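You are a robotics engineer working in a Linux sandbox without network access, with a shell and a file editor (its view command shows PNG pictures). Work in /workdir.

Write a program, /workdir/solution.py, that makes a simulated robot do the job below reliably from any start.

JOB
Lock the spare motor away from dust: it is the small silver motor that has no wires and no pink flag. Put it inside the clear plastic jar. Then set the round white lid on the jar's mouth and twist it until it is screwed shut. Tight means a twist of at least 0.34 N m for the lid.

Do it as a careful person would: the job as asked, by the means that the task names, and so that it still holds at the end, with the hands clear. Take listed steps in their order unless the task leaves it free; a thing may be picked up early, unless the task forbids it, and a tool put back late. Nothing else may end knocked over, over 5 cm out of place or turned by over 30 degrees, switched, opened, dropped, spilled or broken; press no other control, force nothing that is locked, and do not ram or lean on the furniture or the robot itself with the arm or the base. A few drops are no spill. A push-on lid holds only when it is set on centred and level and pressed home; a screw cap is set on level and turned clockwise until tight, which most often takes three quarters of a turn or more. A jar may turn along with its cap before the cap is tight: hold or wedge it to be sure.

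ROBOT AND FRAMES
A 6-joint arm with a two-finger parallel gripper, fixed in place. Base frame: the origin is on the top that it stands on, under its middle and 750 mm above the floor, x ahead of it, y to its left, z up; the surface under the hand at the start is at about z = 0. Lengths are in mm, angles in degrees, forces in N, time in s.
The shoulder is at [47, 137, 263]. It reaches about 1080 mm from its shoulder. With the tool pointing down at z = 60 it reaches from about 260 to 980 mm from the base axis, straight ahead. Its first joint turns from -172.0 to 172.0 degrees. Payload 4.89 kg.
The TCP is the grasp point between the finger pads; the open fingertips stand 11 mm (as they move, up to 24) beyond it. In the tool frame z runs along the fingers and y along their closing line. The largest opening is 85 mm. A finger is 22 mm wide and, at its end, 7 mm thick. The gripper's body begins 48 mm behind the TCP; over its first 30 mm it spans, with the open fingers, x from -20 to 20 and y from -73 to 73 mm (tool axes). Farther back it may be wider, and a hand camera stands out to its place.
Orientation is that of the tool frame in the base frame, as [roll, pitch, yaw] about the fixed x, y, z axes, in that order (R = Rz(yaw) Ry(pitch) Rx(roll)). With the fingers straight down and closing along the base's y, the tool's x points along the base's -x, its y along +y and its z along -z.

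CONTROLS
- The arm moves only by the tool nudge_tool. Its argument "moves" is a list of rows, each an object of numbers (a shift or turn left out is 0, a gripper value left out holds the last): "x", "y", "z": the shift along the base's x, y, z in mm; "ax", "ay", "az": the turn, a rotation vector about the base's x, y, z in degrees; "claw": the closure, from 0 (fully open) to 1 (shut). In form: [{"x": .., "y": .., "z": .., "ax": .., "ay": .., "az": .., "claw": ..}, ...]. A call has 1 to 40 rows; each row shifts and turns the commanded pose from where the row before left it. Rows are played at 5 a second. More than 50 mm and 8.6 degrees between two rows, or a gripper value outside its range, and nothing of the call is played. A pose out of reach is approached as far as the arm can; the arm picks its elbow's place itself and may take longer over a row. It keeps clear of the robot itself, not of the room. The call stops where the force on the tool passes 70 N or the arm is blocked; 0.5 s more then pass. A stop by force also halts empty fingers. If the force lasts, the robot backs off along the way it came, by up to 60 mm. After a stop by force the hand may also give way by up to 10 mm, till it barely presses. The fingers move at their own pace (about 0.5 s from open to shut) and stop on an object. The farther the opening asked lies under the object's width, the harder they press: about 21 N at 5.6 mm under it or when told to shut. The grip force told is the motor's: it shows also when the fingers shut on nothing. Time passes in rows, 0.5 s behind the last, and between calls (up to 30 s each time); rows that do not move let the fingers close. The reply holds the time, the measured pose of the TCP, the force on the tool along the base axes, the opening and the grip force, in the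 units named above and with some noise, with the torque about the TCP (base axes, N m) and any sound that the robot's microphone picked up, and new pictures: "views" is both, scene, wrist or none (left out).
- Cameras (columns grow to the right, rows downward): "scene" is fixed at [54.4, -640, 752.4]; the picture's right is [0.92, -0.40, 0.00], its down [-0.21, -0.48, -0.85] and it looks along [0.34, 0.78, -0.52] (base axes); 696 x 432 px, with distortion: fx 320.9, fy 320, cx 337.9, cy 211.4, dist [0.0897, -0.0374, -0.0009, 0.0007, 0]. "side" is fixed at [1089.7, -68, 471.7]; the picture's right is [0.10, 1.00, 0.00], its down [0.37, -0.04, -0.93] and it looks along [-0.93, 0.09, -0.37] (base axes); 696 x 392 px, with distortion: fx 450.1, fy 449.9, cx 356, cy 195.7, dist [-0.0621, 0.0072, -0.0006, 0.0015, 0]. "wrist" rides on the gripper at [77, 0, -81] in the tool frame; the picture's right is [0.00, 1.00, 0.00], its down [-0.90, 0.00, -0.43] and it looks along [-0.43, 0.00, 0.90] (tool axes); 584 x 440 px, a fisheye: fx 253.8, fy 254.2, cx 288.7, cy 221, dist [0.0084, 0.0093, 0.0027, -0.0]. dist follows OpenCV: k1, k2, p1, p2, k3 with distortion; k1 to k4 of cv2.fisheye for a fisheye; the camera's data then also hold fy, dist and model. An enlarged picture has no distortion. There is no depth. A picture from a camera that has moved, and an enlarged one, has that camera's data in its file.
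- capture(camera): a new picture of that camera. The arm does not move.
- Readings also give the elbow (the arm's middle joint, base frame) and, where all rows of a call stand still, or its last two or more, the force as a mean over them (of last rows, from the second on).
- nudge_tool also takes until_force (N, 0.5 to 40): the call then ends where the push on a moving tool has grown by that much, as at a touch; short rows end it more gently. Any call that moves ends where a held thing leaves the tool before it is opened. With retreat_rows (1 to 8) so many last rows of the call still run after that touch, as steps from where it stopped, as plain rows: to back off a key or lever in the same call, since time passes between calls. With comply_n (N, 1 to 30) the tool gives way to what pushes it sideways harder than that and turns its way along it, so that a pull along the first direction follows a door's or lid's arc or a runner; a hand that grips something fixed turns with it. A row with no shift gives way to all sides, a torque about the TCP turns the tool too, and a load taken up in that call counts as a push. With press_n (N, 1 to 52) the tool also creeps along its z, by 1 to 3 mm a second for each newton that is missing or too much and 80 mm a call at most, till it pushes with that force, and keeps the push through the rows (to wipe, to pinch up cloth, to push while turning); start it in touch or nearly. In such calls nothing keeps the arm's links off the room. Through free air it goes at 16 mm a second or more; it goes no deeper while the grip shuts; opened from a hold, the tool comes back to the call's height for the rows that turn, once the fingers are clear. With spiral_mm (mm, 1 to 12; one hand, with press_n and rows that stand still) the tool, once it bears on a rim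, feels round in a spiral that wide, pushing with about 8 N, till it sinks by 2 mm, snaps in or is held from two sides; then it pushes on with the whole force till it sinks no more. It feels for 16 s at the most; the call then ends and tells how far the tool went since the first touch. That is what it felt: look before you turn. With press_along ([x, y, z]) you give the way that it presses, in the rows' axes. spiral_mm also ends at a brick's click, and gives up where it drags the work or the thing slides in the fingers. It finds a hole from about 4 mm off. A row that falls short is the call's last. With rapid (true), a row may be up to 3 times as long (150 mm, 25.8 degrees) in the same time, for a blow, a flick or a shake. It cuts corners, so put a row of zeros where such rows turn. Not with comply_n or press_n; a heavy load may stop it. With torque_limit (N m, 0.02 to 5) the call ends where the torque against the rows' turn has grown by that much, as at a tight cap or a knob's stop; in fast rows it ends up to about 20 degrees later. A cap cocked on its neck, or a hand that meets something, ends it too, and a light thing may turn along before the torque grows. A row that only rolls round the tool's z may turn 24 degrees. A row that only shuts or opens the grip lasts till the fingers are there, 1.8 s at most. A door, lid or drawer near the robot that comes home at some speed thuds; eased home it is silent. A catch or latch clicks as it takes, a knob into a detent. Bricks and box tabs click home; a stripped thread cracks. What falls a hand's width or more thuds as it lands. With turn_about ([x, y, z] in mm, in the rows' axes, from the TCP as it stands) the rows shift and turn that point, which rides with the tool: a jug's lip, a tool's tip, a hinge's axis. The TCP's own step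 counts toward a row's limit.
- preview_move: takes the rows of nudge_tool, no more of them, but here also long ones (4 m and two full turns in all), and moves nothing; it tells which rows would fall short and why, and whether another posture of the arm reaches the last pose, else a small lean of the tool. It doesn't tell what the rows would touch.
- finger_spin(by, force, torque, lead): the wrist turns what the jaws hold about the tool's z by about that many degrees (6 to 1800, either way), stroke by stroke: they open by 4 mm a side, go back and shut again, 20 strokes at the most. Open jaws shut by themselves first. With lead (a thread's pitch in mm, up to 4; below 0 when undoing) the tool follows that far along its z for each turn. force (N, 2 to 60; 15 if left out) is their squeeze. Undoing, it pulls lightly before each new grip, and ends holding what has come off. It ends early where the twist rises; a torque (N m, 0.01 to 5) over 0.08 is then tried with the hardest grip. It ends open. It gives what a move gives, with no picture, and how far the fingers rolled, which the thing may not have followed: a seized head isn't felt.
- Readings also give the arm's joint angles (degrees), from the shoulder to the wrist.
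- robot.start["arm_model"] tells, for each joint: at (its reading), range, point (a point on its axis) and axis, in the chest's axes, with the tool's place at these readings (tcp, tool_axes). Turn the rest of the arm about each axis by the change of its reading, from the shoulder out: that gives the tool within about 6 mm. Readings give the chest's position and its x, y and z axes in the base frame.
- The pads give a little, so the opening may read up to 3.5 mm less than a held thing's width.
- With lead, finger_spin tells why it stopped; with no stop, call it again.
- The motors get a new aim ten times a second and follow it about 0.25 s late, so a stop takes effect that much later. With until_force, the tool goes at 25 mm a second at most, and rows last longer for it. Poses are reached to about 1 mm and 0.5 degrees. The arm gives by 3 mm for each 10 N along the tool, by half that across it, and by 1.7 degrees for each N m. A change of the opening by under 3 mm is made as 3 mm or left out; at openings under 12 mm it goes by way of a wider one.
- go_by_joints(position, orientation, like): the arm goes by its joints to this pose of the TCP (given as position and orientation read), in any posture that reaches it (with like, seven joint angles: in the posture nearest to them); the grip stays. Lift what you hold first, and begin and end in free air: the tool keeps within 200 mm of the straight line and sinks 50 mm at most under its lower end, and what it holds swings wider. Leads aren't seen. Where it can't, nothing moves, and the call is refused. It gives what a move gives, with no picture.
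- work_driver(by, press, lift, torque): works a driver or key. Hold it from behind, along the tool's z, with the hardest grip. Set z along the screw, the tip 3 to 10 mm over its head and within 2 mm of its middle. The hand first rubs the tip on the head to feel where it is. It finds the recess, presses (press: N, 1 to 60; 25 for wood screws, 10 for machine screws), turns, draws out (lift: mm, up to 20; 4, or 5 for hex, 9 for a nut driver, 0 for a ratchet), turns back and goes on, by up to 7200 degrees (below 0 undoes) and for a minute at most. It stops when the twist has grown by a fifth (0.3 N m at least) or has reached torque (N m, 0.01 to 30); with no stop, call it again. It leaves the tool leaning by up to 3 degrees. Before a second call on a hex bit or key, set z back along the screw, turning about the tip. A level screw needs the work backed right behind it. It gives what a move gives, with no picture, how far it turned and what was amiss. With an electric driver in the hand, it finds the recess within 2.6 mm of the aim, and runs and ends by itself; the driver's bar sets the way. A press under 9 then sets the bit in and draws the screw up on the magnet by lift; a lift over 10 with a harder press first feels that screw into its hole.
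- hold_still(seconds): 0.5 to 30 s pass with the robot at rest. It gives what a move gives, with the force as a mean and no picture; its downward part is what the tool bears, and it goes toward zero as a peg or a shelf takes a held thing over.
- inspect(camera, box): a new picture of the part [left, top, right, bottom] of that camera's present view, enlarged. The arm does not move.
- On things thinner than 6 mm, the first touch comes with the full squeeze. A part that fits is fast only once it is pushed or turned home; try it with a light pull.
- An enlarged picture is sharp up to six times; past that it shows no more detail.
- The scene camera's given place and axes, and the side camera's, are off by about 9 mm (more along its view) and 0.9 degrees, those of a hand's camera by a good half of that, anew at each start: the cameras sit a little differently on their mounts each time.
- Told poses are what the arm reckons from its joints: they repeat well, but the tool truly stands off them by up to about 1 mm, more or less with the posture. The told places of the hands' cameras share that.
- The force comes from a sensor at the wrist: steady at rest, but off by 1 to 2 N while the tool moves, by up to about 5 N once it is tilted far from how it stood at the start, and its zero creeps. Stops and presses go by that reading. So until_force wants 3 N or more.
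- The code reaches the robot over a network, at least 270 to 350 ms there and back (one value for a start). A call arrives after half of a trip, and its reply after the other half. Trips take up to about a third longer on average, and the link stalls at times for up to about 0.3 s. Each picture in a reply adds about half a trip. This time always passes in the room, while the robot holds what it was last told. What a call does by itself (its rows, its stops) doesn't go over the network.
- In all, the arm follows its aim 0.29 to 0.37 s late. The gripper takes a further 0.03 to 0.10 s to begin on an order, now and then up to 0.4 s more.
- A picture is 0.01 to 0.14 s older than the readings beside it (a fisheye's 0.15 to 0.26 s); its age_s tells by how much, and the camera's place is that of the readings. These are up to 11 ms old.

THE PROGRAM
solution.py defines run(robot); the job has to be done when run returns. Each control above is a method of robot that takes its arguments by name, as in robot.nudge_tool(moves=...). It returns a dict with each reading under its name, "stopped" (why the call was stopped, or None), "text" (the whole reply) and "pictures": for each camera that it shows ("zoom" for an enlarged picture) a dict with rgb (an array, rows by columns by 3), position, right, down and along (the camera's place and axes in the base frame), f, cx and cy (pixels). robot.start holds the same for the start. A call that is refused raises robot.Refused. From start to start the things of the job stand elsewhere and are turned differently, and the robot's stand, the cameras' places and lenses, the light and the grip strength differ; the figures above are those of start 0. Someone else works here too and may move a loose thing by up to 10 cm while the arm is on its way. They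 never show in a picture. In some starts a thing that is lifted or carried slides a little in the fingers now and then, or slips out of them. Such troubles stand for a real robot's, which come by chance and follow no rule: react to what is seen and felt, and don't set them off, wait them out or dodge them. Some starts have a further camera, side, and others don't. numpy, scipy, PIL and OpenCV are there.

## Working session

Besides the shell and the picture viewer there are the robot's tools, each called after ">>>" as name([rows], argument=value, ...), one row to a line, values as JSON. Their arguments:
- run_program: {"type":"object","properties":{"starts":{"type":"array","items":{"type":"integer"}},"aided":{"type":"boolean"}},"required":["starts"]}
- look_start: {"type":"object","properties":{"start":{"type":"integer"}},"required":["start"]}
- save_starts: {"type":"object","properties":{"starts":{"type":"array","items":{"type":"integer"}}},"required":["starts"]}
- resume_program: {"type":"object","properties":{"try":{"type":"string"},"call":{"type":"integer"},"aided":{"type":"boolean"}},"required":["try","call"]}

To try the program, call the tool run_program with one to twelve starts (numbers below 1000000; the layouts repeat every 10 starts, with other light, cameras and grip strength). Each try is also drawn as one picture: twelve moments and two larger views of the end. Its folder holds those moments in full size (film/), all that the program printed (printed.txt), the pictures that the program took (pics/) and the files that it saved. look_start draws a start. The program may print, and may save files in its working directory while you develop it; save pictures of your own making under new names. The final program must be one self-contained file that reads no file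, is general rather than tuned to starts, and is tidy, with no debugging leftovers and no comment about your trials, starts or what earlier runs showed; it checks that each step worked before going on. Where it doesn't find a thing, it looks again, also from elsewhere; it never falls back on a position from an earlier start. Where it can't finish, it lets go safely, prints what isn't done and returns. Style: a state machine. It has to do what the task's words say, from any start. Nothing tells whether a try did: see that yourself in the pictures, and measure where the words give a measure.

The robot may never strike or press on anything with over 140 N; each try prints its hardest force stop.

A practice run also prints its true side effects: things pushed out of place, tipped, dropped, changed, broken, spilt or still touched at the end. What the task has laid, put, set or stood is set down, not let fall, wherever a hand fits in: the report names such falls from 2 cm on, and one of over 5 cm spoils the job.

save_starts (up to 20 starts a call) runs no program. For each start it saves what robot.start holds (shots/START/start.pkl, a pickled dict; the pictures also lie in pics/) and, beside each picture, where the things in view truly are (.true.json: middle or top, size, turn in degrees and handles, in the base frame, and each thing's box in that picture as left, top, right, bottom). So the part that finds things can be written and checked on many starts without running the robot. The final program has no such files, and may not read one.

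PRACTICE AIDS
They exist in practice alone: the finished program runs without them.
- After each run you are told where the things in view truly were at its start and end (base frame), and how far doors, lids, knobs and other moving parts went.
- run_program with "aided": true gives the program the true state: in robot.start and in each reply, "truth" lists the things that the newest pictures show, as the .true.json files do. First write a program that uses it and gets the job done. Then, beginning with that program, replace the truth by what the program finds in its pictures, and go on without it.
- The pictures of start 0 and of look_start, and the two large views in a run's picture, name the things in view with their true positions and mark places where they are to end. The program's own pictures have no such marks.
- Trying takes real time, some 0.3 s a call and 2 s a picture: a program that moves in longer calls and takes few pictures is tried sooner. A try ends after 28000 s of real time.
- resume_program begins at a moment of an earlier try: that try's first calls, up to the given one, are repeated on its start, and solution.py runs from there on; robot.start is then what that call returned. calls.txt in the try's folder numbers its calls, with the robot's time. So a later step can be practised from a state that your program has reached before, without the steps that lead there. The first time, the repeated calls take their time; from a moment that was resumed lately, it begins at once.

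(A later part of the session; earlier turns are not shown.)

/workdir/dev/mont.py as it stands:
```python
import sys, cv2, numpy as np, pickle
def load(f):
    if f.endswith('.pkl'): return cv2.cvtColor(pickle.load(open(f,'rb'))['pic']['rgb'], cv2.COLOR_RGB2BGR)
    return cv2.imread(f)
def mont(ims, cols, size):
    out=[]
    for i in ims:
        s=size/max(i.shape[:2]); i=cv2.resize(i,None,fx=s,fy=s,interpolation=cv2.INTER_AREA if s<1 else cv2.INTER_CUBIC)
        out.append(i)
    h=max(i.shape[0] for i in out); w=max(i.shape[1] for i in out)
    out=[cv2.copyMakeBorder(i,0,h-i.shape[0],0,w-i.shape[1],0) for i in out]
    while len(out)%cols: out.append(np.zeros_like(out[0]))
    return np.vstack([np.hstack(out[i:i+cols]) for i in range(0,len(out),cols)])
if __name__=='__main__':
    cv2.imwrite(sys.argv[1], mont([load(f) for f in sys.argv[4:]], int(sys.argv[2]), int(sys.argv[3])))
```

>>> run_program(starts=[110,111,112,113,114,115,116,117,118,119], aided=false)

```text
start 110: the program ran to its end; ended at 210 s after 114 calls; force stops 0; side effects: none; picture: runs/048_start110/film.png
truly, at the start (base frame, mm): spare motor middle [369.0, 73.0, 8.0], turned -39.0 degrees; parts jar middle [299.0, -161.0, 49.0], turned -100.0 degrees; left pad outer key middle [504.0, -16.0, 25.0], slid to -0.0 (shut 0.0, open 2.0); left pad reverse key middle [519.0, -29.0, 25.0], slid to -0.0 (shut 0.0, open 2.0); left pad forward key middle [517.0, -2.0, 25.0], slid to -0.0 (shut 0.0, open 2.0); left pad inner key middle [532.0, -15.0, 25.0], slid to -0.0 (shut 0.0, open 2.0); remote control lid middle [550.0, -20.0, 20.0], turned to -0.0 degrees (shut 0.0, open 125.0); right pad inner key middle [572.0, -9.0, 25.0], slid to -0.0 (shut 0.0, open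 2.0); right pad reverse key middle [585.0, -22.0, 25.0], slid to -0.0 (shut 0.0, open 2.0); right pad forward key middle [583.0, 6.0, 25.0], slid to -0.0 (shut 0.0, open 2.0); lithium cell middle [553.0, -40.0, 9.0], turned 6.0 degrees; right pad outer key middle [597.0, -7.0, 25.0], slid to -0.0 (shut 0.0, open 2.0); remote control middle [551.0, -18.0, 10.0], turned 6.0 degrees; far small motor middle [554.0, 75.0, 8.0], turned -176.0 degrees; near small motor middle [617.0, 31.0, 8.0], turned -172.0 degrees; far gear motor middle [572.0, 86.0, 5.0], turned 176.0 degrees
truly, at the end (base frame, mm): spare motor middle [298.0, -160.0, 12.0], turned -164.0 degrees; parts jar middle [299.0, -161.0, 49.0], turned -122.0 degrees; lid middle [299.0, -161.0, 94.0], turned 95.0 degrees; left pad reverse key middle [519.0, -29.0, 25.0], slid to -0.0 (shut 0.0, open 2.0); left pad outer key middle [504.0, -16.0, 25.0], slid to -0.0 (shut 0.0, open 2.0); left pad inner key middle [532.0, -15.0, 25.0], slid to -0.0 (shut 0.0, open 2.0); left pad forward key middle [517.0, -2.0, 25.0], slid to -0.0 (shut 0.0, open 2.0); lithium cell middle [553.0, -40.0, 9.0], turned 6.0 degrees; remote control lid middle [550.0, -20.0, 20.0], turned to -0.0 degrees (shut 0.0, open 125.0); remote control middle [551.0, -18.0, 10.0], turned 6.0 degrees; right pad inner key middle [572.0, -9.0, 25.0], slid to -0.0 (shut 0.0, open 2.0); right pad reverse key middle [585.0, -22.0, 25.0], slid to -0.0 (shut 0.0, open 2.0); right pad forward key middle [583.0, 6.0, 25.0], slid to -0.0 (shut 0.0, open 2.0); right pad outer key middle [597.0, -7.0, 25.0], slid to -0.0 (shut 0.0, open 2.0); bottle cap middle [291.0, 130.0, 10.0], turned 30.0 degrees; far small motor flag middle [554.0, 70.0, 8.0], turned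 to 0.0 degrees (shut 0.0, open 360.0)
truly, parts that move: left pad outer key slides from 0 (shut) to 2 (open) mm: -0 at the start, -0 to -0 on the way, -0 at the end; left pad reverse key slides from 0 (shut) to 2 (open) mm: -0 at the start, -0 to -0 on the way, -0 at the end; left pad forward key slides from 0 (shut) to 2 (open) mm: -0 at the start, -0 to -0 on the way, -0 at the end; left pad inner key slides from 0 (shut) to 2 (open) mm: -0 at the start, -0 to -0 on the way, -0 at the end; remote control lid turns from 0 (shut) to 125 (open) degrees: -0 at the start, -0 to -0 on the way, -0 at the end; right pad inner key slides from 0 (shut) to 2 (open) mm: -0 at the start, -0 to -0 on the way, -0 at the end; right pad reverse key slides from 0 (shut) to 2 (open) mm: -0 at the start, -0 to -0 on the way, -0 at the end; right pad forward key slides from 0 (shut) to 2 (open) mm: -0 at the start, -0 to -0 on the way, -0 at the end
state: calibrate
state: find things
state: pick motor
state: put motor
state: check motor
state: pick lid
state: set lid
state: run down
state: tighten
state: check lid
done

start 111: the program ran to its end; ended at 216 s after 112 calls; force stops 0; side effects: none; picture: runs/048_start111/film.png
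truly, at the start (base frame, mm): spare motor middle [456.0, 73.0, 8.0], turned 145.0 degrees; parts jar middle [462.0, -311.0, 49.0], turned 84.0 degrees; left pad outer key middle [554.0, -16.0, 25.0], slid to -0.0 (shut 0.0, open 2.0); left pad reverse key middle [569.0, -29.0, 25.0], slid to -0.0 (shut 0.0, open 2.0); left pad forward key middle [567.0, -2.0, 25.0], slid to -0.0 (shut 0.0, open 2.0); left pad inner key middle [582.0, -15.0, 25.0], slid to -0.0 (shut 0.0, open 2.0); remote control lid middle [600.0, -20.0, 20.0], turned to -0.0 degrees (shut 0.0, open 125.0); right pad inner key middle [622.0, -9.0, 25.0], slid to -0.0 (shut 0.0, open 2.0); lithium cell middle [603.0, -40.0, 9.0], turned 6.0 degrees; right pad reverse key middle [635.0, -22.0, 25.0], slid to -0.0 (shut 0.0, open 2.0); remote control middle [601.0, -18.0, 10.0], turned 6.0 degrees; right pad forward key middle [633.0, 6.0, 25.0], slid to -0.0 (shut 0.0, open 2.0); right pad outer key middle [647.0, -7.0, 25.0], slid to -0.0 (shut 0.0, open 2.0); far small motor middle [604.0, 75.0, 8.0], turned -176.0 degrees; bottle cap middle [341.0, 130.0, 10.0], turned 30.0 degrees; lid middle [650.0, -210.0, 8.0], turned 0.0 degrees
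truly, at the end (base frame, mm): spare motor middle [463.0, -316.0, 12.0], turned 14.0 degrees; parts jar middle [463.0, -312.0, 49.0], turned 56.0 degrees; lid middle [463.0, -312.0, 94.0], turned 119.0 degrees; left pad reverse key middle [569.0, -29.0, 25.0], slid to -0.0 (shut 0.0, open 2.0); lithium cell middle [603.0, -40.0, 9.0], turned 6.0 degrees; left pad outer key middle [554.0, -16.0, 25.0], slid to -0.0 (shut 0.0, open 2.0); left pad inner key middle [582.0, -15.0, 25.0], slid to -0.0 (shut 0.0, open 2.0); remote control lid middle [600.0, -20.0, 20.0], turned to -0.0 degrees (shut 0.0, open 125.0); right pad reverse key middle [635.0, -22.0, 25.0], slid to -0.0 (shut 0.0, open 2.0); left pad forward key middle [567.0, -2.0, 25.0], slid to -0.0 (shut 0.0, open 2.0); remote control middle [601.0, -18.0, 10.0], turned 6.0 degrees; right pad inner key middle [622.0, -9.0, 25.0], slid to -0.0 (shut 0.0, open 2.0); right pad outer key middle [647.0, -7.0, 25.0], slid to -0.0 (shut 0.0, open 2.0)
truly, parts that move: left pad outer key slides from 0 (shut) to 2 (open) mm: -0 at the start, -0 to -0 on the way, -0 at the end; left pad reverse key slides from 0 (shut) to 2 (open) mm: -0 at the start, -0 to -0 on the way, -0 at the end; left pad forward key slides from 0 (shut) to 2 (open) mm: -0 at the start, -0 to -0 on the way, -0 at the end; left pad inner key slides from 0 (shut) to 2 (open) mm: -0 at the start, -0 to -0 on the way, -0 at the end; remote control lid turns from 0 (shut) to 125 (open) degrees: -0 at the start, -0 to -0 on the way, -0 at the end; right pad inner key slides from 0 (shut) to 2 (open) mm: -0 at the start, -0 to -0 on the way, -0 at the end; right pad reverse key slides from 0 (shut) to 2 (open) mm: -0 at the start, -0 to -0 on the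 way, -0 at the end; right pad forward key slides from 0 (shut) to 2 (open) mm: -0 at the start, -0 to -0 on the way, -0 at the end
state: calibrate
state: find things
state: pick motor
state: put motor
state: check motor
state: pick lid
state: set lid
state: run down
state: tighten
state: check lid
done

start 112: the program ran to its end; ended at 209 s after 112 calls; force stops 0; side effects: none; picture: runs/048_start112/film.png
truly, at the start (base frame, mm): spare motor middle [479.0, 185.0, 8.0], turned -55.0 degrees; parts jar middle [300.0, -260.0, 49.0], turned -90.0 degrees
truly, at the end (base frame, mm): spare motor middle [305.0, -265.0, 12.0], turned 178.0 degrees; parts jar middle [298.0, -265.0, 49.0], turned -124.0 degrees; lid middle [298.0, -265.0, 94.0], turned 102.0 degrees; left pad reverse key middle [519.0, -29.0, 25.0], slid to -0.0 (shut 0.0, open 2.0); left pad outer key middle [504.0, -16.0, 25.0], slid to -0.0 (shut 0.0, open 2.0); left pad inner key middle [532.0, -15.0, 25.0], slid to -0.0 (shut 0.0, open 2.0); lithium cell middle [553.0, -40.0, 9.0], turned 6.0 degrees; left pad forward key middle [517.0, -2.0, 25.0], slid to -0.0 (shut 0.0, open 2.0); remote control lid middle [550.0, -20.0, 20.0], turned to -0.0 degrees (shut 0.0, open 125.0)
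truly, parts that move: left pad outer key slides from 0 (shut) to 2 (open) mm: -0 at the start, -0 to -0 on the way, -0 at the end; left pad reverse key slides from 0 (shut) to 2 (open) mm: -0 at the start, -0 to -0 on the way, -0 at the end; left pad forward key slides from 0 (shut) to 2 (open) mm: -0 at the start, -0 to -0 on the way, -0 at the end; left pad inner key slides from 0 (shut) to 2 (open) mm: -0 at the start, -0 to -0 on the way, -0 at the end; remote control lid turns from 0 (shut) to 125 (open) degrees: -0 at the start, -0 to -0 on the way, -0 at the end; right pad inner key slides from 0 (shut) to 2 (open) mm: -0 at the start, -0 to -0 on the way, -0 at the end; right pad reverse key slides from 0 (shut) to 2 (open) mm: -0 at the start, -0 to -0 on the way, -0 at the end; right pad forward key slides from 0 (shut) to 2 (open) mm: -0 at the start, -0 to -0 on the way, -0 at the end
state: calibrate
state: find things
state: pick motor
state: put motor
state: check motor
state: pick lid
state: set lid
state: run down
state: tighten
state: check lid
done

start 113: the program ran to its end; ended at 227 s after 124 calls; force stops 0; side effects: none; picture: runs/048_start113/film.png
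truly, at the start (base frame, mm): spare motor middle [488.0, 1.0, 8.0], turned -21.0 degrees; parts jar middle [321.0, -109.0, 49.0], turned 9.0 degrees; far small motor middle [604.0, 75.0, 8.0], turned -176.0 degrees; left pad forward key middle [567.0, -2.0, 25.0], slid to -0.0 (shut 0.0, open 2.0); blue and red wire middle [624.0, 96.0, 3.0]; green and black wire middle [623.0, 94.0, 4.0]; far gear motor middle [622.0, 86.0, 5.0], turned 176.0 degrees; green and black wire middle [637.0, 130.0, 3.0]; blue and red wire middle [638.0, 129.0, 3.0]; tape roll middle [480.0, 182.0, 5.0], turned 0.0 degrees; right pad forward key middle [633.0, 6.0, 25.0], slid to -0.0 (shut 0.0, open 2.0); left pad outer key middle [554.0, -16.0, 25.0], slid to -0.0 (shut 0.0, open 2.0); left pad inner key middle [582.0, -15.0, 25.0], slid to -0.0 (shut 0.0, open 2.0); right pad inner key middle [622.0, -9.0, 25.0], slid to -0.0 (shut 0.0, open 2.0); left pad reverse key middle [569.0, -29.0, 25.0], slid to -0.0 (shut 0.0, open 2.0); right pad outer key middle [647.0, -7.0, 25.0], slid to -0.0 (shut 0.0, open 2.0)
truly, at the end (base frame, mm): spare motor middle [325.0, -108.0, 12.0], turned 116.0 degrees; parts jar middle [321.0, -111.0, 49.0], turned -102.0 degrees; lid middle [321.0, -111.0, 94.0], turned -2.0 degrees; left pad outer key middle [554.0, -16.0, 25.0], slid to -0.0 (shut 0.0, open 2.0); left pad reverse key middle [569.0, -29.0, 25.0], slid to -0.0 (shut 0.0, open 2.0); left pad forward key middle [567.0, -2.0, 25.0], slid to -0.0 (shut 0.0, open 2.0); left pad inner key middle [582.0, -15.0, 25.0], slid to -0.0 (shut 0.0, open 2.0); remote control lid middle [600.0, -20.0, 20.0], turned to -0.0 degrees (shut 0.0, open 125.0); lithium cell middle [603.0, -40.0,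 9.0], turned 6.0 degrees; remote control middle [601.0, -18.0, 10.0], turned 6.0 degrees; right pad inner key middle [622.0, -9.0, 25.0], slid to -0.0 (shut 0.0, open 2.0); right pad reverse key middle [635.0, -22.0, 25.0], slid to -0.0 (shut 0.0, open 2.0); bottle cap middle [341.0, 130.0, 10.0], turned 30.0 degrees; right pad forward key middle [633.0, 6.0, 25.0], slid to -0.0 (shut 0.0, open 2.0); right pad outer key middle [647.0, -7.0, 25.0], slid to -0.0 (shut 0.0, open 2.0); bottle cap middle [287.0, 130.0, 10.0], turned 0.0 degrees
truly, parts that move: left pad forward key slides from 0 (shut) to 2 (open) mm: -0 at the start, -0 to -0 on the way, -0 at the end; right pad forward key slides from 0 (shut) to 2 (open) mm: -0 at the start, -0 to -0 on the way, -0 at the end; left pad outer key slides from 0 (shut) to 2 (open) mm: -0 at the start, -0 to -0 on the way, -0 at the end; left pad inner key slides from 0 (shut) to 2 (open) mm: -0 at the start, -0 to -0 on the way, -0 at the end; right pad inner key slides from 0 (shut) to 2 (open) mm: -0 at the start, -0 to -0 on the way, -0 at the end; left pad reverse key slides from 0 (shut) to 2 (open) mm: -0 at the start, -0 to -0 on the way, -0 at the end; right pad outer key slides from 0 (shut) to 2 (open) mm: -0 at the start, -0 to -0 on the way, -0 at the end; remote control lid turns from 0 (shut) to 125 (open) degrees: -0 at the start, -0 to -0 on the way, -0 at the end
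state: calibrate
state: find things
state: pick motor
state: put motor
state: check motor
state: pick lid
state: set lid
state: run down
state: run down
state: tighten
state: check lid
done

start 114: the program ran to its end; ended at 261 s after 146 calls; force stops 0; side effects: none; picture: runs/048_start114/film.png
truly, at the start (base frame, mm): spare motor middle [409.0, 59.0, 8.0], turned -59.0 degrees; parts jar middle [287.0, -205.0, 49.0], turned -3.0 degrees
truly, at the end (base frame, mm): spare motor middle [211.0, -149.0, 12.0], turned -170.0 degrees; parts jar middle [211.0, -152.0, 49.0], turned -24.0 degrees; lid middle [211.0, -152.0, 94.0], turned 102.0 degrees; bottle cap middle [287.0, 130.0, 10.0], turned 0.0 degrees; left pad outer key middle [554.0, -16.0, 25.0], slid to -0.0 (shut 0.0, open 2.0); bottle cap middle [341.0, 130.0, 10.0], turned 30.0 degrees; left pad reverse key middle [569.0, -29.0, 25.0], slid to -0.0 (shut 0.0, open 2.0)
truly, parts that move: left pad outer key slides from 0 (shut) to 2 (open) mm: -0 at the start, -0 to -0 on the way, -0 at the end; left pad reverse key slides from 0 (shut) to 2 (open) mm: -0 at the start, -0 to -0 on the way, -0 at the end; left pad forward key slides from 0 (shut) to 2 (open) mm: -0 at the start, -0 to -0 on the way, -0 at the end; left pad inner key slides from 0 (shut) to 2 (open) mm: -0 at the start, -0 to -0 on the way, -0 at the end; remote control lid turns from 0 (shut) to 125 (open) degrees: -0 at the start, -0 to -0 on the way, -0 at the end; right pad inner key slides from 0 (shut) to 2 (open) mm: -0 at the start, -0 to -0 on the way, -0 at the end; right pad reverse key slides from 0 (shut) to 2 (open) mm: -0 at the start, -0 to -0 on the way, -0 at the end; right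 pad forward key slides from 0 (shut) to 2 (open) mm: -0 at the start, -0 to -0 on the way, -0 at the end
state: calibrate
state: find things
state: draw jar out
state: check motor
state: pick motor
state: put motor
state: check motor
state: pick lid
state: set lid
state: run down
state: tighten
state: check lid
state: return jar
state: check lid
done

start 115: the program ran to its end; ended at 205 s after 115 calls; force stops 0; side effects: none; picture: runs/048_start115/film.png
truly, at the start (base frame, mm): spare motor middle [486.0, 54.0, 8.0], turned -19.0 degrees; parts jar middle [369.0, -205.0, 49.0], turned -147.0 degrees
truly, at the end (base frame, mm): spare motor middle [368.0, -206.0, 12.0], turned -162.0 degrees; parts jar middle [368.0, -208.0, 49.0], turned -170.0 degrees; lid middle [368.0, -208.0, 94.0], turned 99.0 degrees; left pad reverse key middle [569.0, -29.0, 25.0], slid to -0.0 (shut 0.0, open 2.0); left pad outer key middle [554.0, -16.0, 25.0], slid to -0.0 (shut 0.0, open 2.0); left pad inner key middle [582.0, -15.0, 25.0], slid to -0.0 (shut 0.0, open 2.0); left pad forward key middle [567.0, -2.0, 25.0], slid to -0.0 (shut 0.0, open 2.0); lithium cell middle [603.0, -40.0, 9.0], turned 6.0 degrees; remote control lid middle [600.0, -20.0, 20.0], turned to -0.0 degrees (shut 0.0, open 125.0); remote control middle [601.0, -18.0, 10.0], turned 6.0 degrees; right pad reverse key middle [635.0, -22.0, 25.0], slid to -0.0 (shut 0.0, open 2.0); right pad inner key middle [622.0, -9.0, 25.0], slid to -0.0 (shut 0.0, open 2.0); right pad outer key middle [647.0, -7.0, 25.0], slid to -0.0 (shut 0.0, open 2.0); right pad forward key middle [633.0, 6.0, 25.0], slid to -0.0 (shut 0.0, open 2.0)
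truly, parts that move: left pad outer key slides from 0 (shut) to 2 (open) mm: -0 at the start, -0 to -0 on the way, -0 at the end; left pad reverse key slides from 0 (shut) to 2 (open) mm: -0 at the start, -0 to -0 on the way, -0 at the end; left pad forward key slides from 0 (shut) to 2 (open) mm: -0 at the start, -0 to -0 on the way, -0 at the end; left pad inner key slides from 0 (shut) to 2 (open) mm: -0 at the start, -0 to -0 on the way, -0 at the end; remote control lid turns from 0 (shut) to 125 (open) degrees: -0 at the start, -0 to -0 on the way, -0 at the end; right pad inner key slides from 0 (shut) to 2 (open) mm: -0 at the start, -0 to -0 on the way, -0 at the end; right pad reverse key slides from 0 (shut) to 2 (open) mm: -0 at the start, -0 to -0 on the way, -0 at the end; right pad forward key slides from 0 (shut) to 2 (open) mm: -0 at the start, -0 to -0 on the way, -0 at the end
state: calibrate
state: find things
state: pick motor
state: put motor
state: check motor
state: pick lid
state: set lid
state: run down
state: tighten
state: check lid
done

start 116: the program ran to its end; ended at 210 s after 110 calls; force stops 0; side effects: none; picture: runs/048_start116/film.png
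truly, at the start (base frame, mm): spare motor middle [419.0, -58.0, 8.0], turned 84.0 degrees; parts jar middle [256.0, -213.0, 49.0], turned 57.0 degrees; right pad forward key middle [533.0, 6.0, 25.0], slid to -0.0 (shut 0.0, open 2.0); right pad outer key middle [547.0, -7.0, 25.0], slid to -0.0 (shut 0.0, open 2.0); right pad inner key middle [522.0, -9.0, 25.0], slid to -0.0 (shut 0.0, open 2.0); right pad reverse key middle [535.0, -22.0, 25.0], slid to -0.0 (shut 0.0, open 2.0); left pad inner key middle [482.0, -15.0, 25.0], slid to -0.0 (shut 0.0, open 2.0); left pad forward key middle [467.0, -2.0, 25.0], slid to -0.0 (shut 0.0, open 2.0); remote control lid middle [500.0, -20.0, 20.0], turned to -0.0 degrees (shut 0.0, open 125.0); far small motor middle [504.0, 75.0, 8.0], turned -176.0 degrees; near small motor middle [567.0, 31.0, 8.0], turned -172.0 degrees; far gear motor middle [522.0, 86.0, 5.0], turned 176.0 degrees; left pad reverse key middle [469.0, -29.0, 25.0], slid to -0.0 (shut 0.0, open 2.0); left pad outer key middle [454.0, -16.0, 25.0], slid to -0.0 (shut 0.0, open 2.0); green and black wire middle [523.0, 94.0, 4.0]; blue and red wire middle [524.0, 96.0, 3.0]
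truly, at the end (base frame, mm): spare motor middle [254.0, -217.0, 12.0], turned -10.0 degrees; parts jar middle [254.0, -214.0, 49.0], turned 21.0 degrees; lid middle [254.0, -214.0, 94.0], turned 89.0 degrees; left pad reverse key middle [469.0, -29.0, 25.0], slid to -0.0 (shut 0.0, open 2.0); left pad outer key middle [454.0, -16.0, 25.0], slid to -0.0 (shut 0.0, open 2.0); left pad inner key middle [482.0, -15.0, 25.0], slid to -0.0 (shut 0.0, open 2.0); left pad forward key middle [467.0, -2.0, 25.0], slid to -0.0 (shut 0.0, open 2.0); lithium cell middle [503.0, -40.0, 9.0], turned 6.0 degrees; remote control lid middle [500.0, -20.0, 20.0], turned to -0.0 degrees (shut 0.0, open 125.0); remote control middle [501.0, -18.0, 10.0], turned 6.0 degrees; right pad reverse key middle [535.0, -22.0, 25.0], slid to -0.0 (shut 0.0, open 2.0); right pad inner key middle [522.0, -9.0, 25.0], slid to -0.0 (shut 0.0, open 2.0); right pad outer key middle [547.0, -7.0, 25.0], slid to -0.0 (shut 0.0, open 2.0); right pad forward key middle [533.0, 6.0, 25.0], slid to -0.0 (shut 0.0, open 2.0)
truly, parts that move: right pad forward key slides from 0 (shut) to 2 (open) mm: -0 at the start, -0 to -0 on the way, -0 at the end; right pad outer key slides from 0 (shut) to 2 (open) mm: -0 at the start, -0 to -0 on the way, -0 at the end; right pad inner key slides from 0 (shut) to 2 (open) mm: -0 at the start, -0 to -0 on the way, -0 at the end; right pad reverse key slides from 0 (shut) to 2 (open) mm: -0 at the start, -0 to -0 on the way, -0 at the end; left pad inner key slides from 0 (shut) to 2 (open) mm: -0 at the start, -0 to -0 on the way, -0 at the end; left pad forward key slides from 0 (shut) to 2 (open) mm: -0 at the start, -0 to -0 on the way, -0 at the end; remote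 control lid turns from 0 (shut) to 125 (open) degrees: -0 at the start, -0 to -0 on the way, -0 at the end; left pad reverse key slides from 0 (shut) to 2 (open) mm: -0 at the start, -0 to -0 on the way, -0 at the end
state: calibrate
state: find things
state: pick motor
state: put motor
state: check motor
state: pick lid
state: set lid
state: run down
state: tighten
state: check lid
done

start 117: the program ran to its end; ended at 313 s after 172 calls; force stops 0; side effects: none; picture: runs/048_start117/film.png
truly, at the start (base frame, mm): spare motor middle [375.0, -50.0, 8.0], turned -137.0 degrees; parts jar middle [364.0, -214.0, 49.0], turned -103.0 degrees; left pad outer key middle [554.0, -16.0, 25.0], slid to -0.0 (shut 0.0, open 2.0); left pad reverse key middle [569.0, -29.0, 25.0], slid to -0.0 (shut 0.0, open 2.0); left pad forward key middle [567.0, -2.0, 25.0], slid to -0.0 (shut 0.0, open 2.0); left pad inner key middle [582.0, -15.0, 25.0], slid to -0.0 (shut 0.0, open 2.0); remote control lid middle [600.0, -20.0, 20.0], turned to -0.0 degrees (shut 0.0, open 125.0); right pad inner key middle [622.0, -9.0, 25.0], slid to -0.0 (shut 0.0, open 2.0); right pad reverse key middle [635.0, -22.0, 25.0], slid to -0.0 (shut 0.0, open 2.0); lithium cell middle [603.0, -40.0, 9.0], turned 6.0 degrees; right pad forward key middle [633.0, 6.0, 25.0], slid to -0.0 (shut 0.0, open 2.0); remote control middle [601.0, -18.0, 10.0], turned 6.0 degrees; right pad outer key middle [647.0, -7.0, 25.0], slid to -0.0 (shut 0.0, open 2.0); far small motor middle [604.0, 75.0, 8.0], turned -176.0 degrees; far gear motor middle [622.0, 86.0, 5.0], turned 176.0 degrees; near small motor middle [667.0, 31.0, 8.0], turned -172.0 degrees
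truly, at the end (base frame, mm): spare motor middle [367.0, -217.0, 14.0], turned -157.0 degrees; parts jar middle [365.0, -215.0, 49.0], turned -121.0 degrees; lid middle [365.0, -215.0, 94.0], turned 109.0 degrees; left pad reverse key middle [569.0, -29.0, 25.0], slid to -0.0 (shut 0.0, open 2.0); left pad outer key middle [554.0, -16.0, 25.0], slid to -0.0 (shut 0.0, open 2.0); left pad inner key middle [582.0, -15.0, 25.0], slid to -0.0 (shut 0.0, open 2.0); left pad forward key middle [567.0, -2.0, 25.0], slid to -0.0 (shut 0.0, open 2.0); lithium cell middle [603.0, -40.0, 9.0], turned 6.0 degrees; remote control lid middle [600.0, -20.0, 20.0], turned to -0.0 degrees (shut 0.0, open 125.0); remote control middle [601.0, -18.0, 10.0], turned 6.0 degrees; right pad reverse key middle [635.0, -22.0, 25.0], slid to -0.0 (shut 0.0, open 2.0); right pad inner key middle [622.0, -9.0, 25.0], slid to -0.0 (shut 0.0, open 2.0); right pad outer key middle [647.0, -7.0, 25.0], slid to -0.0 (shut 0.0, open 2.0); right pad forward key middle [633.0, 6.0, 25.0], slid to -0.0 (shut 0.0, open 2.0)
truly, parts that move: left pad outer key slides from 0 (shut) to 2 (open) mm: -0 at the start, -0 to -0 on the way, -0 at the end; left pad reverse key slides from 0 (shut) to 2 (open) mm: -0 at the start, -0 to -0 on the way, -0 at the end; left pad forward key slides from 0 (shut) to 2 (open) mm: -0 at the start, -0 to -0 on the way, -0 at the end; left pad inner key slides from 0 (shut) to 2 (open) mm: -0 at the start, -0 to -0 on the way, -0 at the end; remote control lid turns from 0 (shut) to 125 (open) degrees: -0 at the start, -0 to -0 on the way, -0 at the end; right pad inner key slides from 0 (shut) to 2 (open) mm: -0 at the start, -0 to -0 on the way, -0 at the end; right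 pad reverse key slides from 0 (shut) to 2 (open) mm: -0 at the start, -0 to -0 on the way, -0 at the end; right pad forward key slides from 0 (shut) to 2 (open) mm: -0 at the start, -0 to -0 on the way, -0 at the end
state: calibrate
state: find things
state: pick motor
state: pick motor
state: put motor
state: put back
state: check motor
state: pick motor
state: put back
state: check motor
state: pick motor
state: put motor
state: check motor
state: pick lid
state: set lid
state: run down
state: tighten
state: check lid
done

start 118: the program ran to its end; ended at 203 s after 114 calls; force stops 0; side effects: none; picture: runs/048_start118/film.png
truly, at the start (base frame, mm): spare motor middle [536.0, -90.0, 8.0], turned 168.0 degrees; parts jar middle [425.0, -214.0, 49.0], turned -95.0 degrees; lid middle [600.0, -210.0, 8.0], turned 0.0 degrees
truly, at the end (base frame, mm): spare motor middle [428.0, -212.0, 12.0], turned -152.0 degrees; parts jar middle [427.0, -215.0, 49.0], turned -114.0 degrees; lid middle [427.0, -215.0, 94.0], turned 103.0 degrees; left pad reverse key middle [519.0, -29.0, 25.0], slid to -0.0 (shut 0.0, open 2.0); left pad outer key middle [504.0, -16.0, 25.0], slid to -0.0 (shut 0.0, open 2.0); lithium cell middle [553.0, -40.0, 9.0], turned 6.0 degrees; left pad inner key middle [532.0, -15.0, 25.0], slid to -0.0 (shut 0.0, open 2.0); remote control lid middle [550.0, -20.0, 20.0], turned to -0.0 degrees (shut 0.0, open 125.0); right pad reverse key middle [585.0, -22.0, 25.0], slid to -0.0 (shut 0.0, open 2.0); left pad forward key middle [517.0, -2.0, 25.0], slid to -0.0 (shut 0.0, open 2.0); right pad inner key middle [572.0, -9.0, 25.0], slid to -0.0 (shut 0.0, open 2.0); remote control middle [551.0, -18.0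, 10.0], turned 6.0 degrees; right pad outer key middle [597.0, -7.0, 25.0], slid to -0.0 (shut 0.0, open 2.0); right pad forward key middle [583.0, 6.0, 25.0], slid to -0.0 (shut 0.0, open 2.0); near small motor flag middle [617.0, 26.0, 8.0], turned to -0.0 degrees (shut 0.0, open 360.0); near small motor middle [617.0, 31.0, 8.0], turned -172.0 degrees
truly, parts that move: left pad outer key slides from 0 (shut) to 2 (open) mm: -0 at the start, -0 to -0 on the way, -0 at the end; left pad reverse key slides from 0 (shut) to 2 (open) mm: -0 at the start, -0 to -0 on the way, -0 at the end; left pad forward key slides from 0 (shut) to 2 (open) mm: -0 at the start, -0 to -0 on the way, -0 at the end; left pad inner key slides from 0 (shut) to 2 (open) mm: -0 at the start, -0 to -0 on the way, -0 at the end; remote control lid turns from 0 (shut) to 125 (open) degrees: -0 at the start, -0 to -0 on the way, -0 at the end; right pad inner key slides from 0 (shut) to 2 (open) mm: -0 at the start, -0 to -0 on the way, -0 at the end; right pad reverse key slides from 0 (shut) to 2 (open) mm: -0 at the start, -0 to -0 on the way, -0 at the end; right pad forward key slides from 0 (shut) to 2 (open) mm: -0 at the start, -0 to -0 on the way, -0 at the end
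state: calibrate
state: find things
state: pick motor
state: put motor
state: check motor
state: pick lid
state: set lid
state: run down
state: tighten
state: check lid
done

start 119: the program ran to its end; ended at 250 s after 144 calls; force stops 0; side effects: none; picture: runs/048_start119/film.png
truly, at the start (base frame, mm): spare motor middle [408.0, 184.0, 8.0], turned -58.0 degrees; parts jar middle [276.0, -206.0, 49.0], turned 12.0 degrees; lid middle [600.0, -210.0, 8.0], turned 0.0 degrees
truly, at the end (base frame, mm): spare motor middle [277.0, -204.0, 12.0], turned -177.0 degrees; parts jar middle [276.0, -206.0, 49.0], turned -15.0 degrees; lid middle [276.0, -206.0, 94.0], turned 98.0 degrees; left pad reverse key middle [519.0, -29.0, 25.0], slid to -0.0 (shut 0.0, open 2.0); left pad outer key middle [504.0, -16.0, 25.0], slid to -0.0 (shut 0.0, open 2.0); left pad inner key middle [532.0, -15.0, 25.0], slid to -0.0 (shut 0.0, open 2.0); left pad forward key middle [517.0, -2.0, 25.0], slid to -0.0 (shut 0.0, open 2.0); lithium cell middle [553.0, -40.0, 9.0], turned 6.0 degrees; remote control lid middle [550.0, -20.0, 20.0], turned to -0.0 degrees (shut 0.0, open 125.0); remote control middle [551.0, -18.0, 10.0], turned 6.0 degrees; right pad inner key middle [572.0, -9.0, 25.0], slid to -0.0 (shut 0.0, open 2.0); right pad reverse key middle [585.0, -22.0, 25.0], slid to -0.0 (shut 0.0, open 2.0); right pad forward key middle [583.0, 6.0, 25.0], slid to -0.0 (shut 0.0, open 2.0); right pad outer key middle [597.0, -7.0, 25.0], slid to -0.0 (shut 0.0, open 2.0)
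truly, parts that move: left pad outer key slides from 0 (shut) to 2 (open) mm: -0 at the start, -0 to -0 on the way, -0 at the end; left pad reverse key slides from 0 (shut) to 2 (open) mm: -0 at the start, -0 to -0 on the way, -0 at the end; left pad forward key slides from 0 (shut) to 2 (open) mm: -0 at the start, -0 to -0 on the way, -0 at the end; left pad inner key slides from 0 (shut) to 2 (open) mm: -0 at the start, -0 to -0 on the way, -0 at the end; remote control lid turns from 0 (shut) to 125 (open) degrees: -0 at the start, -0 to -0 on the way, -0 at the end; right pad inner key slides from 0 (shut) to 2 (open) mm: -0 at the start, -0 to -0 on the way, -0 at the end; right pad reverse key slides from 0 (shut) to 2 (open) mm: -0 at the start, -0 to -0 on the way, -0 at the end; right pad forward key slides from 0 (shut) to 2 (open) mm: -0 at the start, -0 to -0 on the way, -0 at the end
state: calibrate
state: find things
state: pick motor
state: put motor
state: check motor
state: pick lid
state: set lid
state: run down
state: tighten
state: check lid
done
```

View /workdir/runs/048_start114/film.png

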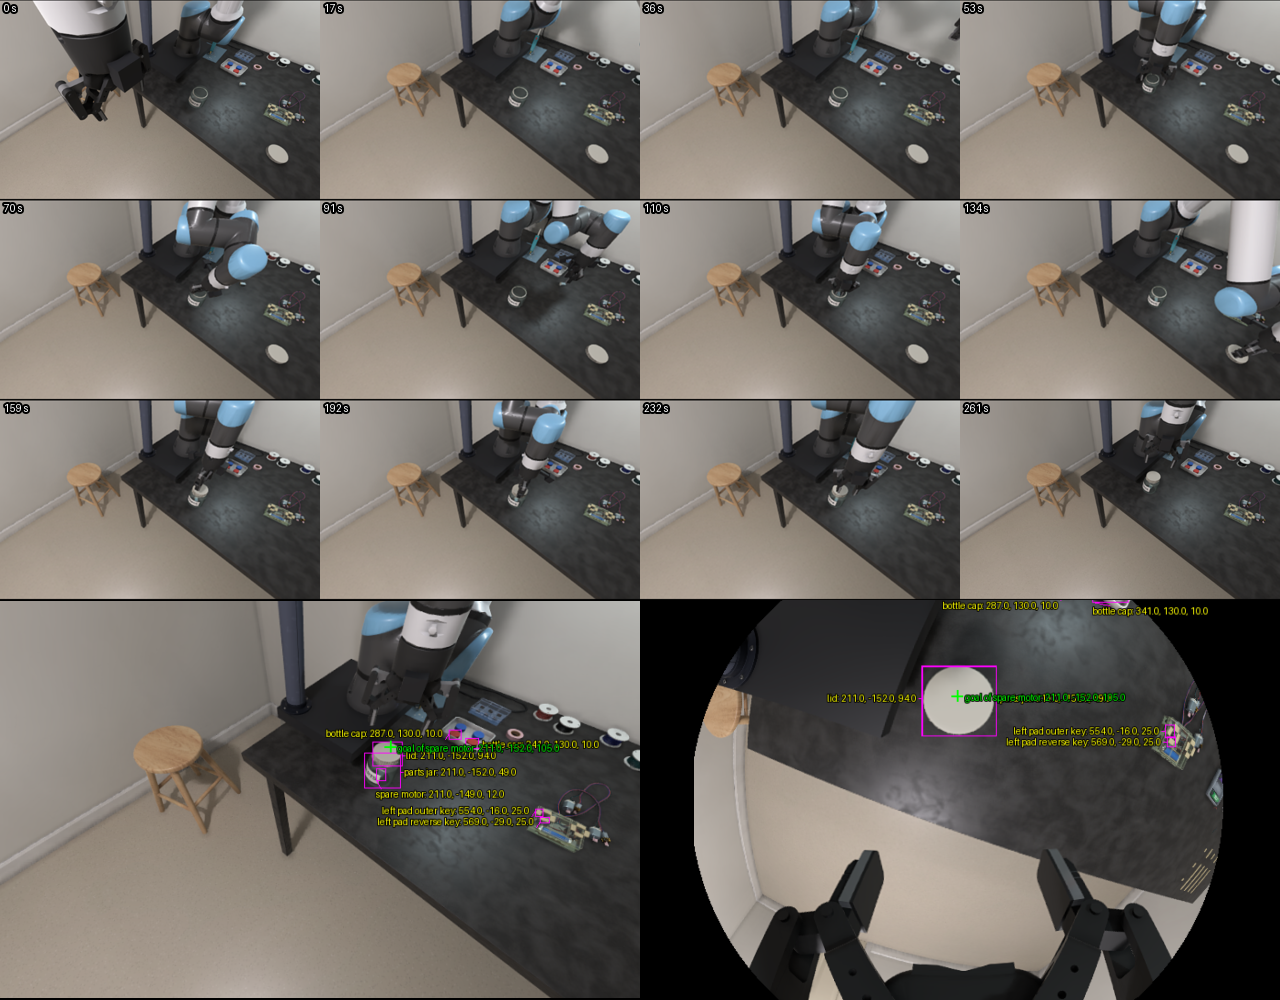

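```bash
cd /workdir; for s in 113 114 117 119; do echo "== $s"; awk '{d=$2-p; p=$2; printf "%s:%s%.0f ", $1, substr($4,1,1), d}' runs/048_start$s/calls.txt; echo; done; ls runs/048_start117/pics | grep png | tr '\n' ' '
```

```text
== 113
1:n1 2:n2 3:n1 4:c0 5:i0 6:n3 7:n1 8:i0 9:n4 10:n1 11:i0 12:n2 13:n1 14:i0 15:n4 16:n1 17:i0 18:n4 19:n1 20:i0 21:n3 22:n1 23:c0 24:i1 25:n2 26:n1 27:c0 28:i1 29:n3 30:n1 31:i0 32:n2 33:n1 34:i0 35:n2 36:n3 37:n4 38:n1 39:n3 40:n2 41:n2 42:n4 43:n2 44:n1 45:i0 46:n4 47:n1 48:n2 49:n2 50:n2 51:n2 52:n1 53:i0 54:i0 55:n2 56:n3 57:n1 58:i0 59:i0 60:n2 61:n5 62:n1 63:i0 64:n3 65:n2 66:n2 67:n3 68:n2 69:n1 70:i0 71:i0 72:n2 73:n1 74:n1 75:n3 76:i0 77:n2 78:n2 79:n1 80:n2 81:n1 82:i0 83:n5 84:n1 85:n1 86:i0 87:n3 88:n2 89:n14 90:n2 91:n2 92:n1 93:n5 94:n1 95:i0 96:n5 97:n1 98:n1 99:i0 100:n3 101:n2 102:n2 103:n2 104:n2 105:n2 106:n2 107:n2 108:n4 109:n1 110:i0 111:n3 112:n4 113:n2 114:n2 115:n5 116:n2 117:n2 118:n1 119:n2 120:n3 121:n2 122:n1 123:i0 124:n2 
== 114
1:n1 2:n4 3:n1 4:c0 5:i0 6:n3 7:n1 8:i0 9:n4 10:n1 11:i0 12:n2 13:n1 14:i0 15:n4 16:n1 17:i0 18:n4 19:n1 20:i0 21:n3 22:n1 23:c0 24:i0 25:n2 26:n1 27:c0 28:i1 29:n3 30:n1 31:i0 32:c0 33:i0 34:n2 35:n1 36:i0 37:n2 38:n1 39:i0 40:n2 41:n2 42:n2 43:n1 44:n2 45:n2 46:n5 47:n2 48:n2 49:n2 50:n1 51:i0 52:i0 53:n3 54:n1 55:i0 56:n2 57:n2 58:n5 59:n1 60:n3 61:n2 62:n2 63:n3 64:n2 65:n1 66:i0 67:n4 68:n1 69:n2 70:n2 71:n2 72:n2 73:n1 74:i0 75:i0 76:n2 77:n3 78:n1 79:i0 80:i0 81:n2 82:n5 83:n1 84:i0 85:n3 86:n2 87:n2 88:n3 89:n2 90:n1 91:i0 92:i0 93:n2 94:n1 95:n1 96:n3 97:i0 98:n2 99:n2 100:n1 101:n3 102:n1 103:i0 104:n5 105:n1 106:n1 107:i0 108:n3 109:n2 110:n2 111:n2 112:n10 113:n2 114:n2 115:n2 116:n4 117:n1 118:i0 119:n3 120:n4 121:n2 122:n2 123:n2 124:n6 125:n2 126:n2 127:n2 128:n1 129:n2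 130:n3 131:n2 132:n1 133:i0 134:n2 135:n2 136:n2 137:n1 138:n2 139:n2 140:n4 141:n2 142:n2 143:n2 144:n1 145:i0 146:n2 
== 117
1:n1 2:n1 3:n1 4:c0 5:i1 6:n3 7:n1 8:i0 9:n4 10:n2 11:i0 12:n2 13:n2 14:i0 15:n4 16:n1 17:i0 18:n4 19:n1 20:i0 21:n3 22:n1 23:c0 24:i1 25:n2 26:n1 27:c0 28:i1 29:n3 30:n1 31:i0 32:n2 33:n1 34:i0 35:n2 36:n2 37:n4 38:n1 39:n3 40:n2 41:n2 42:n2 43:n2 44:n1 45:i0 46:c1 47:i1 48:n2 49:n1 50:i0 51:n2 52:n2 53:n5 54:n1 55:n3 56:n2 57:n2 58:n2 59:n2 60:n2 61:n1 62:i0 63:i1 64:n2 65:n1 66:i0 67:c1 68:i1 69:n2 70:n1 71:i0 72:n2 73:n2 74:n5 75:n1 76:n3 77:n2 78:n2 79:n3 80:n5 81:n1 82:n3 83:n2 84:n2 85:n2 86:n1 87:i0 88:i0 89:n2 90:n1 91:i0 92:n2 93:n3 94:n5 95:n1 96:n3 97:n2 98:n2 99:n2 100:n2 101:n1 102:i0 103:n5 104:n1 105:n2 106:n2 107:n2 108:n2 109:n1 110:i0 111:i1 112:n2 113:n3 114:n1 115:i0 116:n2 117:n1 118:i0 119:i0 120:n2 121:n5 122:n1 123:i0 124:n3 125:n2 126:n2 127:n2 128:n2 129:n1 130:i0 131:i1 132:n2 133:n1 134:n1 135:n3 136:i0 137:n2 138:n2 139:n1 140:n2 141:n2 142:i0 143:n5 144:n2 145:n1 146:i0 147:n3 148:n2 149:n2 150:n2 151:n12 152:n2 153:n2 154:n2 155:n4 156:n1 157:i0 158:n3 159:n4 160:n2 161:n2 162:n2 163:n5 164:n2 165:n2 166:n1 167:n2 168:n3 169:n2 170:n1 171:i0 172:n2 
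== 119
1:n1 2:n3 3:n1 4:c0 5:i1 6:n3 7:n2 8:i0 9:n4 10:n1 11:i0 12:n2 13:n1 14:i0 15:n4 16:n1 17:i0 18:n4 19:n1 20:i0 21:n4 22:n1 23:c0 24:i1 25:n2 26:n1 27:c0 28:i0 29:n3 30:n1 31:i0 32:n5 33:n1 34:i0 35:c1 36:i0 37:i1 38:i1 39:i1 40:n4 41:n1 42:c0 43:i1 44:n4 45:n2 46:i0 47:c1 48:i0 49:i1 50:i1 51:i1 52:n5 53:n1 54:c0 55:i1 56:i1 57:i1 58:i1 59:n4 60:n2 61:c0 62:i1 63:n3 64:n1 65:i0 66:n2 67:n2 68:n4 69:n1 70:n3 71:n2 72:n2 73:n3 74:n2 75:n1 76:i0 77:n4 78:n1 79:n2 80:n2 81:n2 82:n2 83:n1 84:i0 85:i0 86:n2 87:n3 88:n1 89:i0 90:n2 91:n2 92:i0 93:i0 94:n2 95:n5 96:n1 97:i0 98:n3 99:n2 100:n2 101:n3 102:n2 103:n1 104:i0 105:i0 106:n2 107:n2 108:n1 109:n3 110:i0 111:n2 112:n2 113:n1 114:n3 115:n2 116:i0 117:n5 118:n2 119:n1 120:i0 121:n3 122:n2 123:n2 124:n11 125:n2 126:n2 127:n2 128:n4 129:n1 130:i0 131:n4 132:n4 133:n2 134:n2 135:n5 136:n2 137:n2 138:n1 139:n2 140:n3 141:n2 142:n2 143:i0 144:n2 
000_scene.png 000_side.png 000_wrist.png 004_wrist.png 005_zoom.png 009_zoom.png 013_zoom.png 017_zoom.png 021_zoom.png 025_zoom.png 029_wrist.png 030_zoom.png 033_wrist.png 034_zoom.png 038_zoom.png 042_zoom.png 057_zoom.png 058_wrist.png 059_zoom.png 063_zoom.png 078_zoom.png 079_zoom.png 083_zoom.png 084_wrist.png 085_zoom.png 089_zoom.png 109_zoom.png 110_zoom.png 114_zoom.png 127_zoom.png 136_zoom.png 137_zoom.png 142_zoom.png 145_zoom.png 146_zoom.png 151_zoom.png 159_zoom.png 160_zoom.png 165_zoom.png 172_zoom.png 177_zoom.png 189_zoom.png 205_zoom.png 
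```

```bash
cd /workdir; ls runs/048_start119/pics | grep png | sed -n 10,42p | tr '\n' ' '; P=runs/048_start119/pics; python3 dev/mont.py /tmp/m.png 6 240 $(ls $P/*.png | sed -n '11,12p;16,18p;22,25p;38,40p') runs/048_start117/pics/{042_zoom,057_zoom,063_zoom,078_zoom,083_zoom,089_zoom,109_zoom,114_zoom,127_zoom,137_zoom,160_zoom,205_zoom}.png
```

```text
025_zoom.png 029_wrist.png 030_zoom.png 034_wrist.png 035_zoom.png 039_zoom.png 043_zoom.png 044_wrist.png 045_zoom.png 046_zoom.png 047_zoom.png 048_zoom.png 053_wrist.png 054_zoom.png 058_zoom.png 059_wrist.png 060_zoom.png 061_zoom.png 062_zoom.png 063_zoom.png 068_wrist.png 069_zoom.png 070_zoom.png 071_zoom.png 072_zoom.png 076_wrist.png 077_zoom.png 081_zoom.png 096_zoom.png 105_zoom.png 107_zoom.png 111_zoom.png 115_zoom.png 
```

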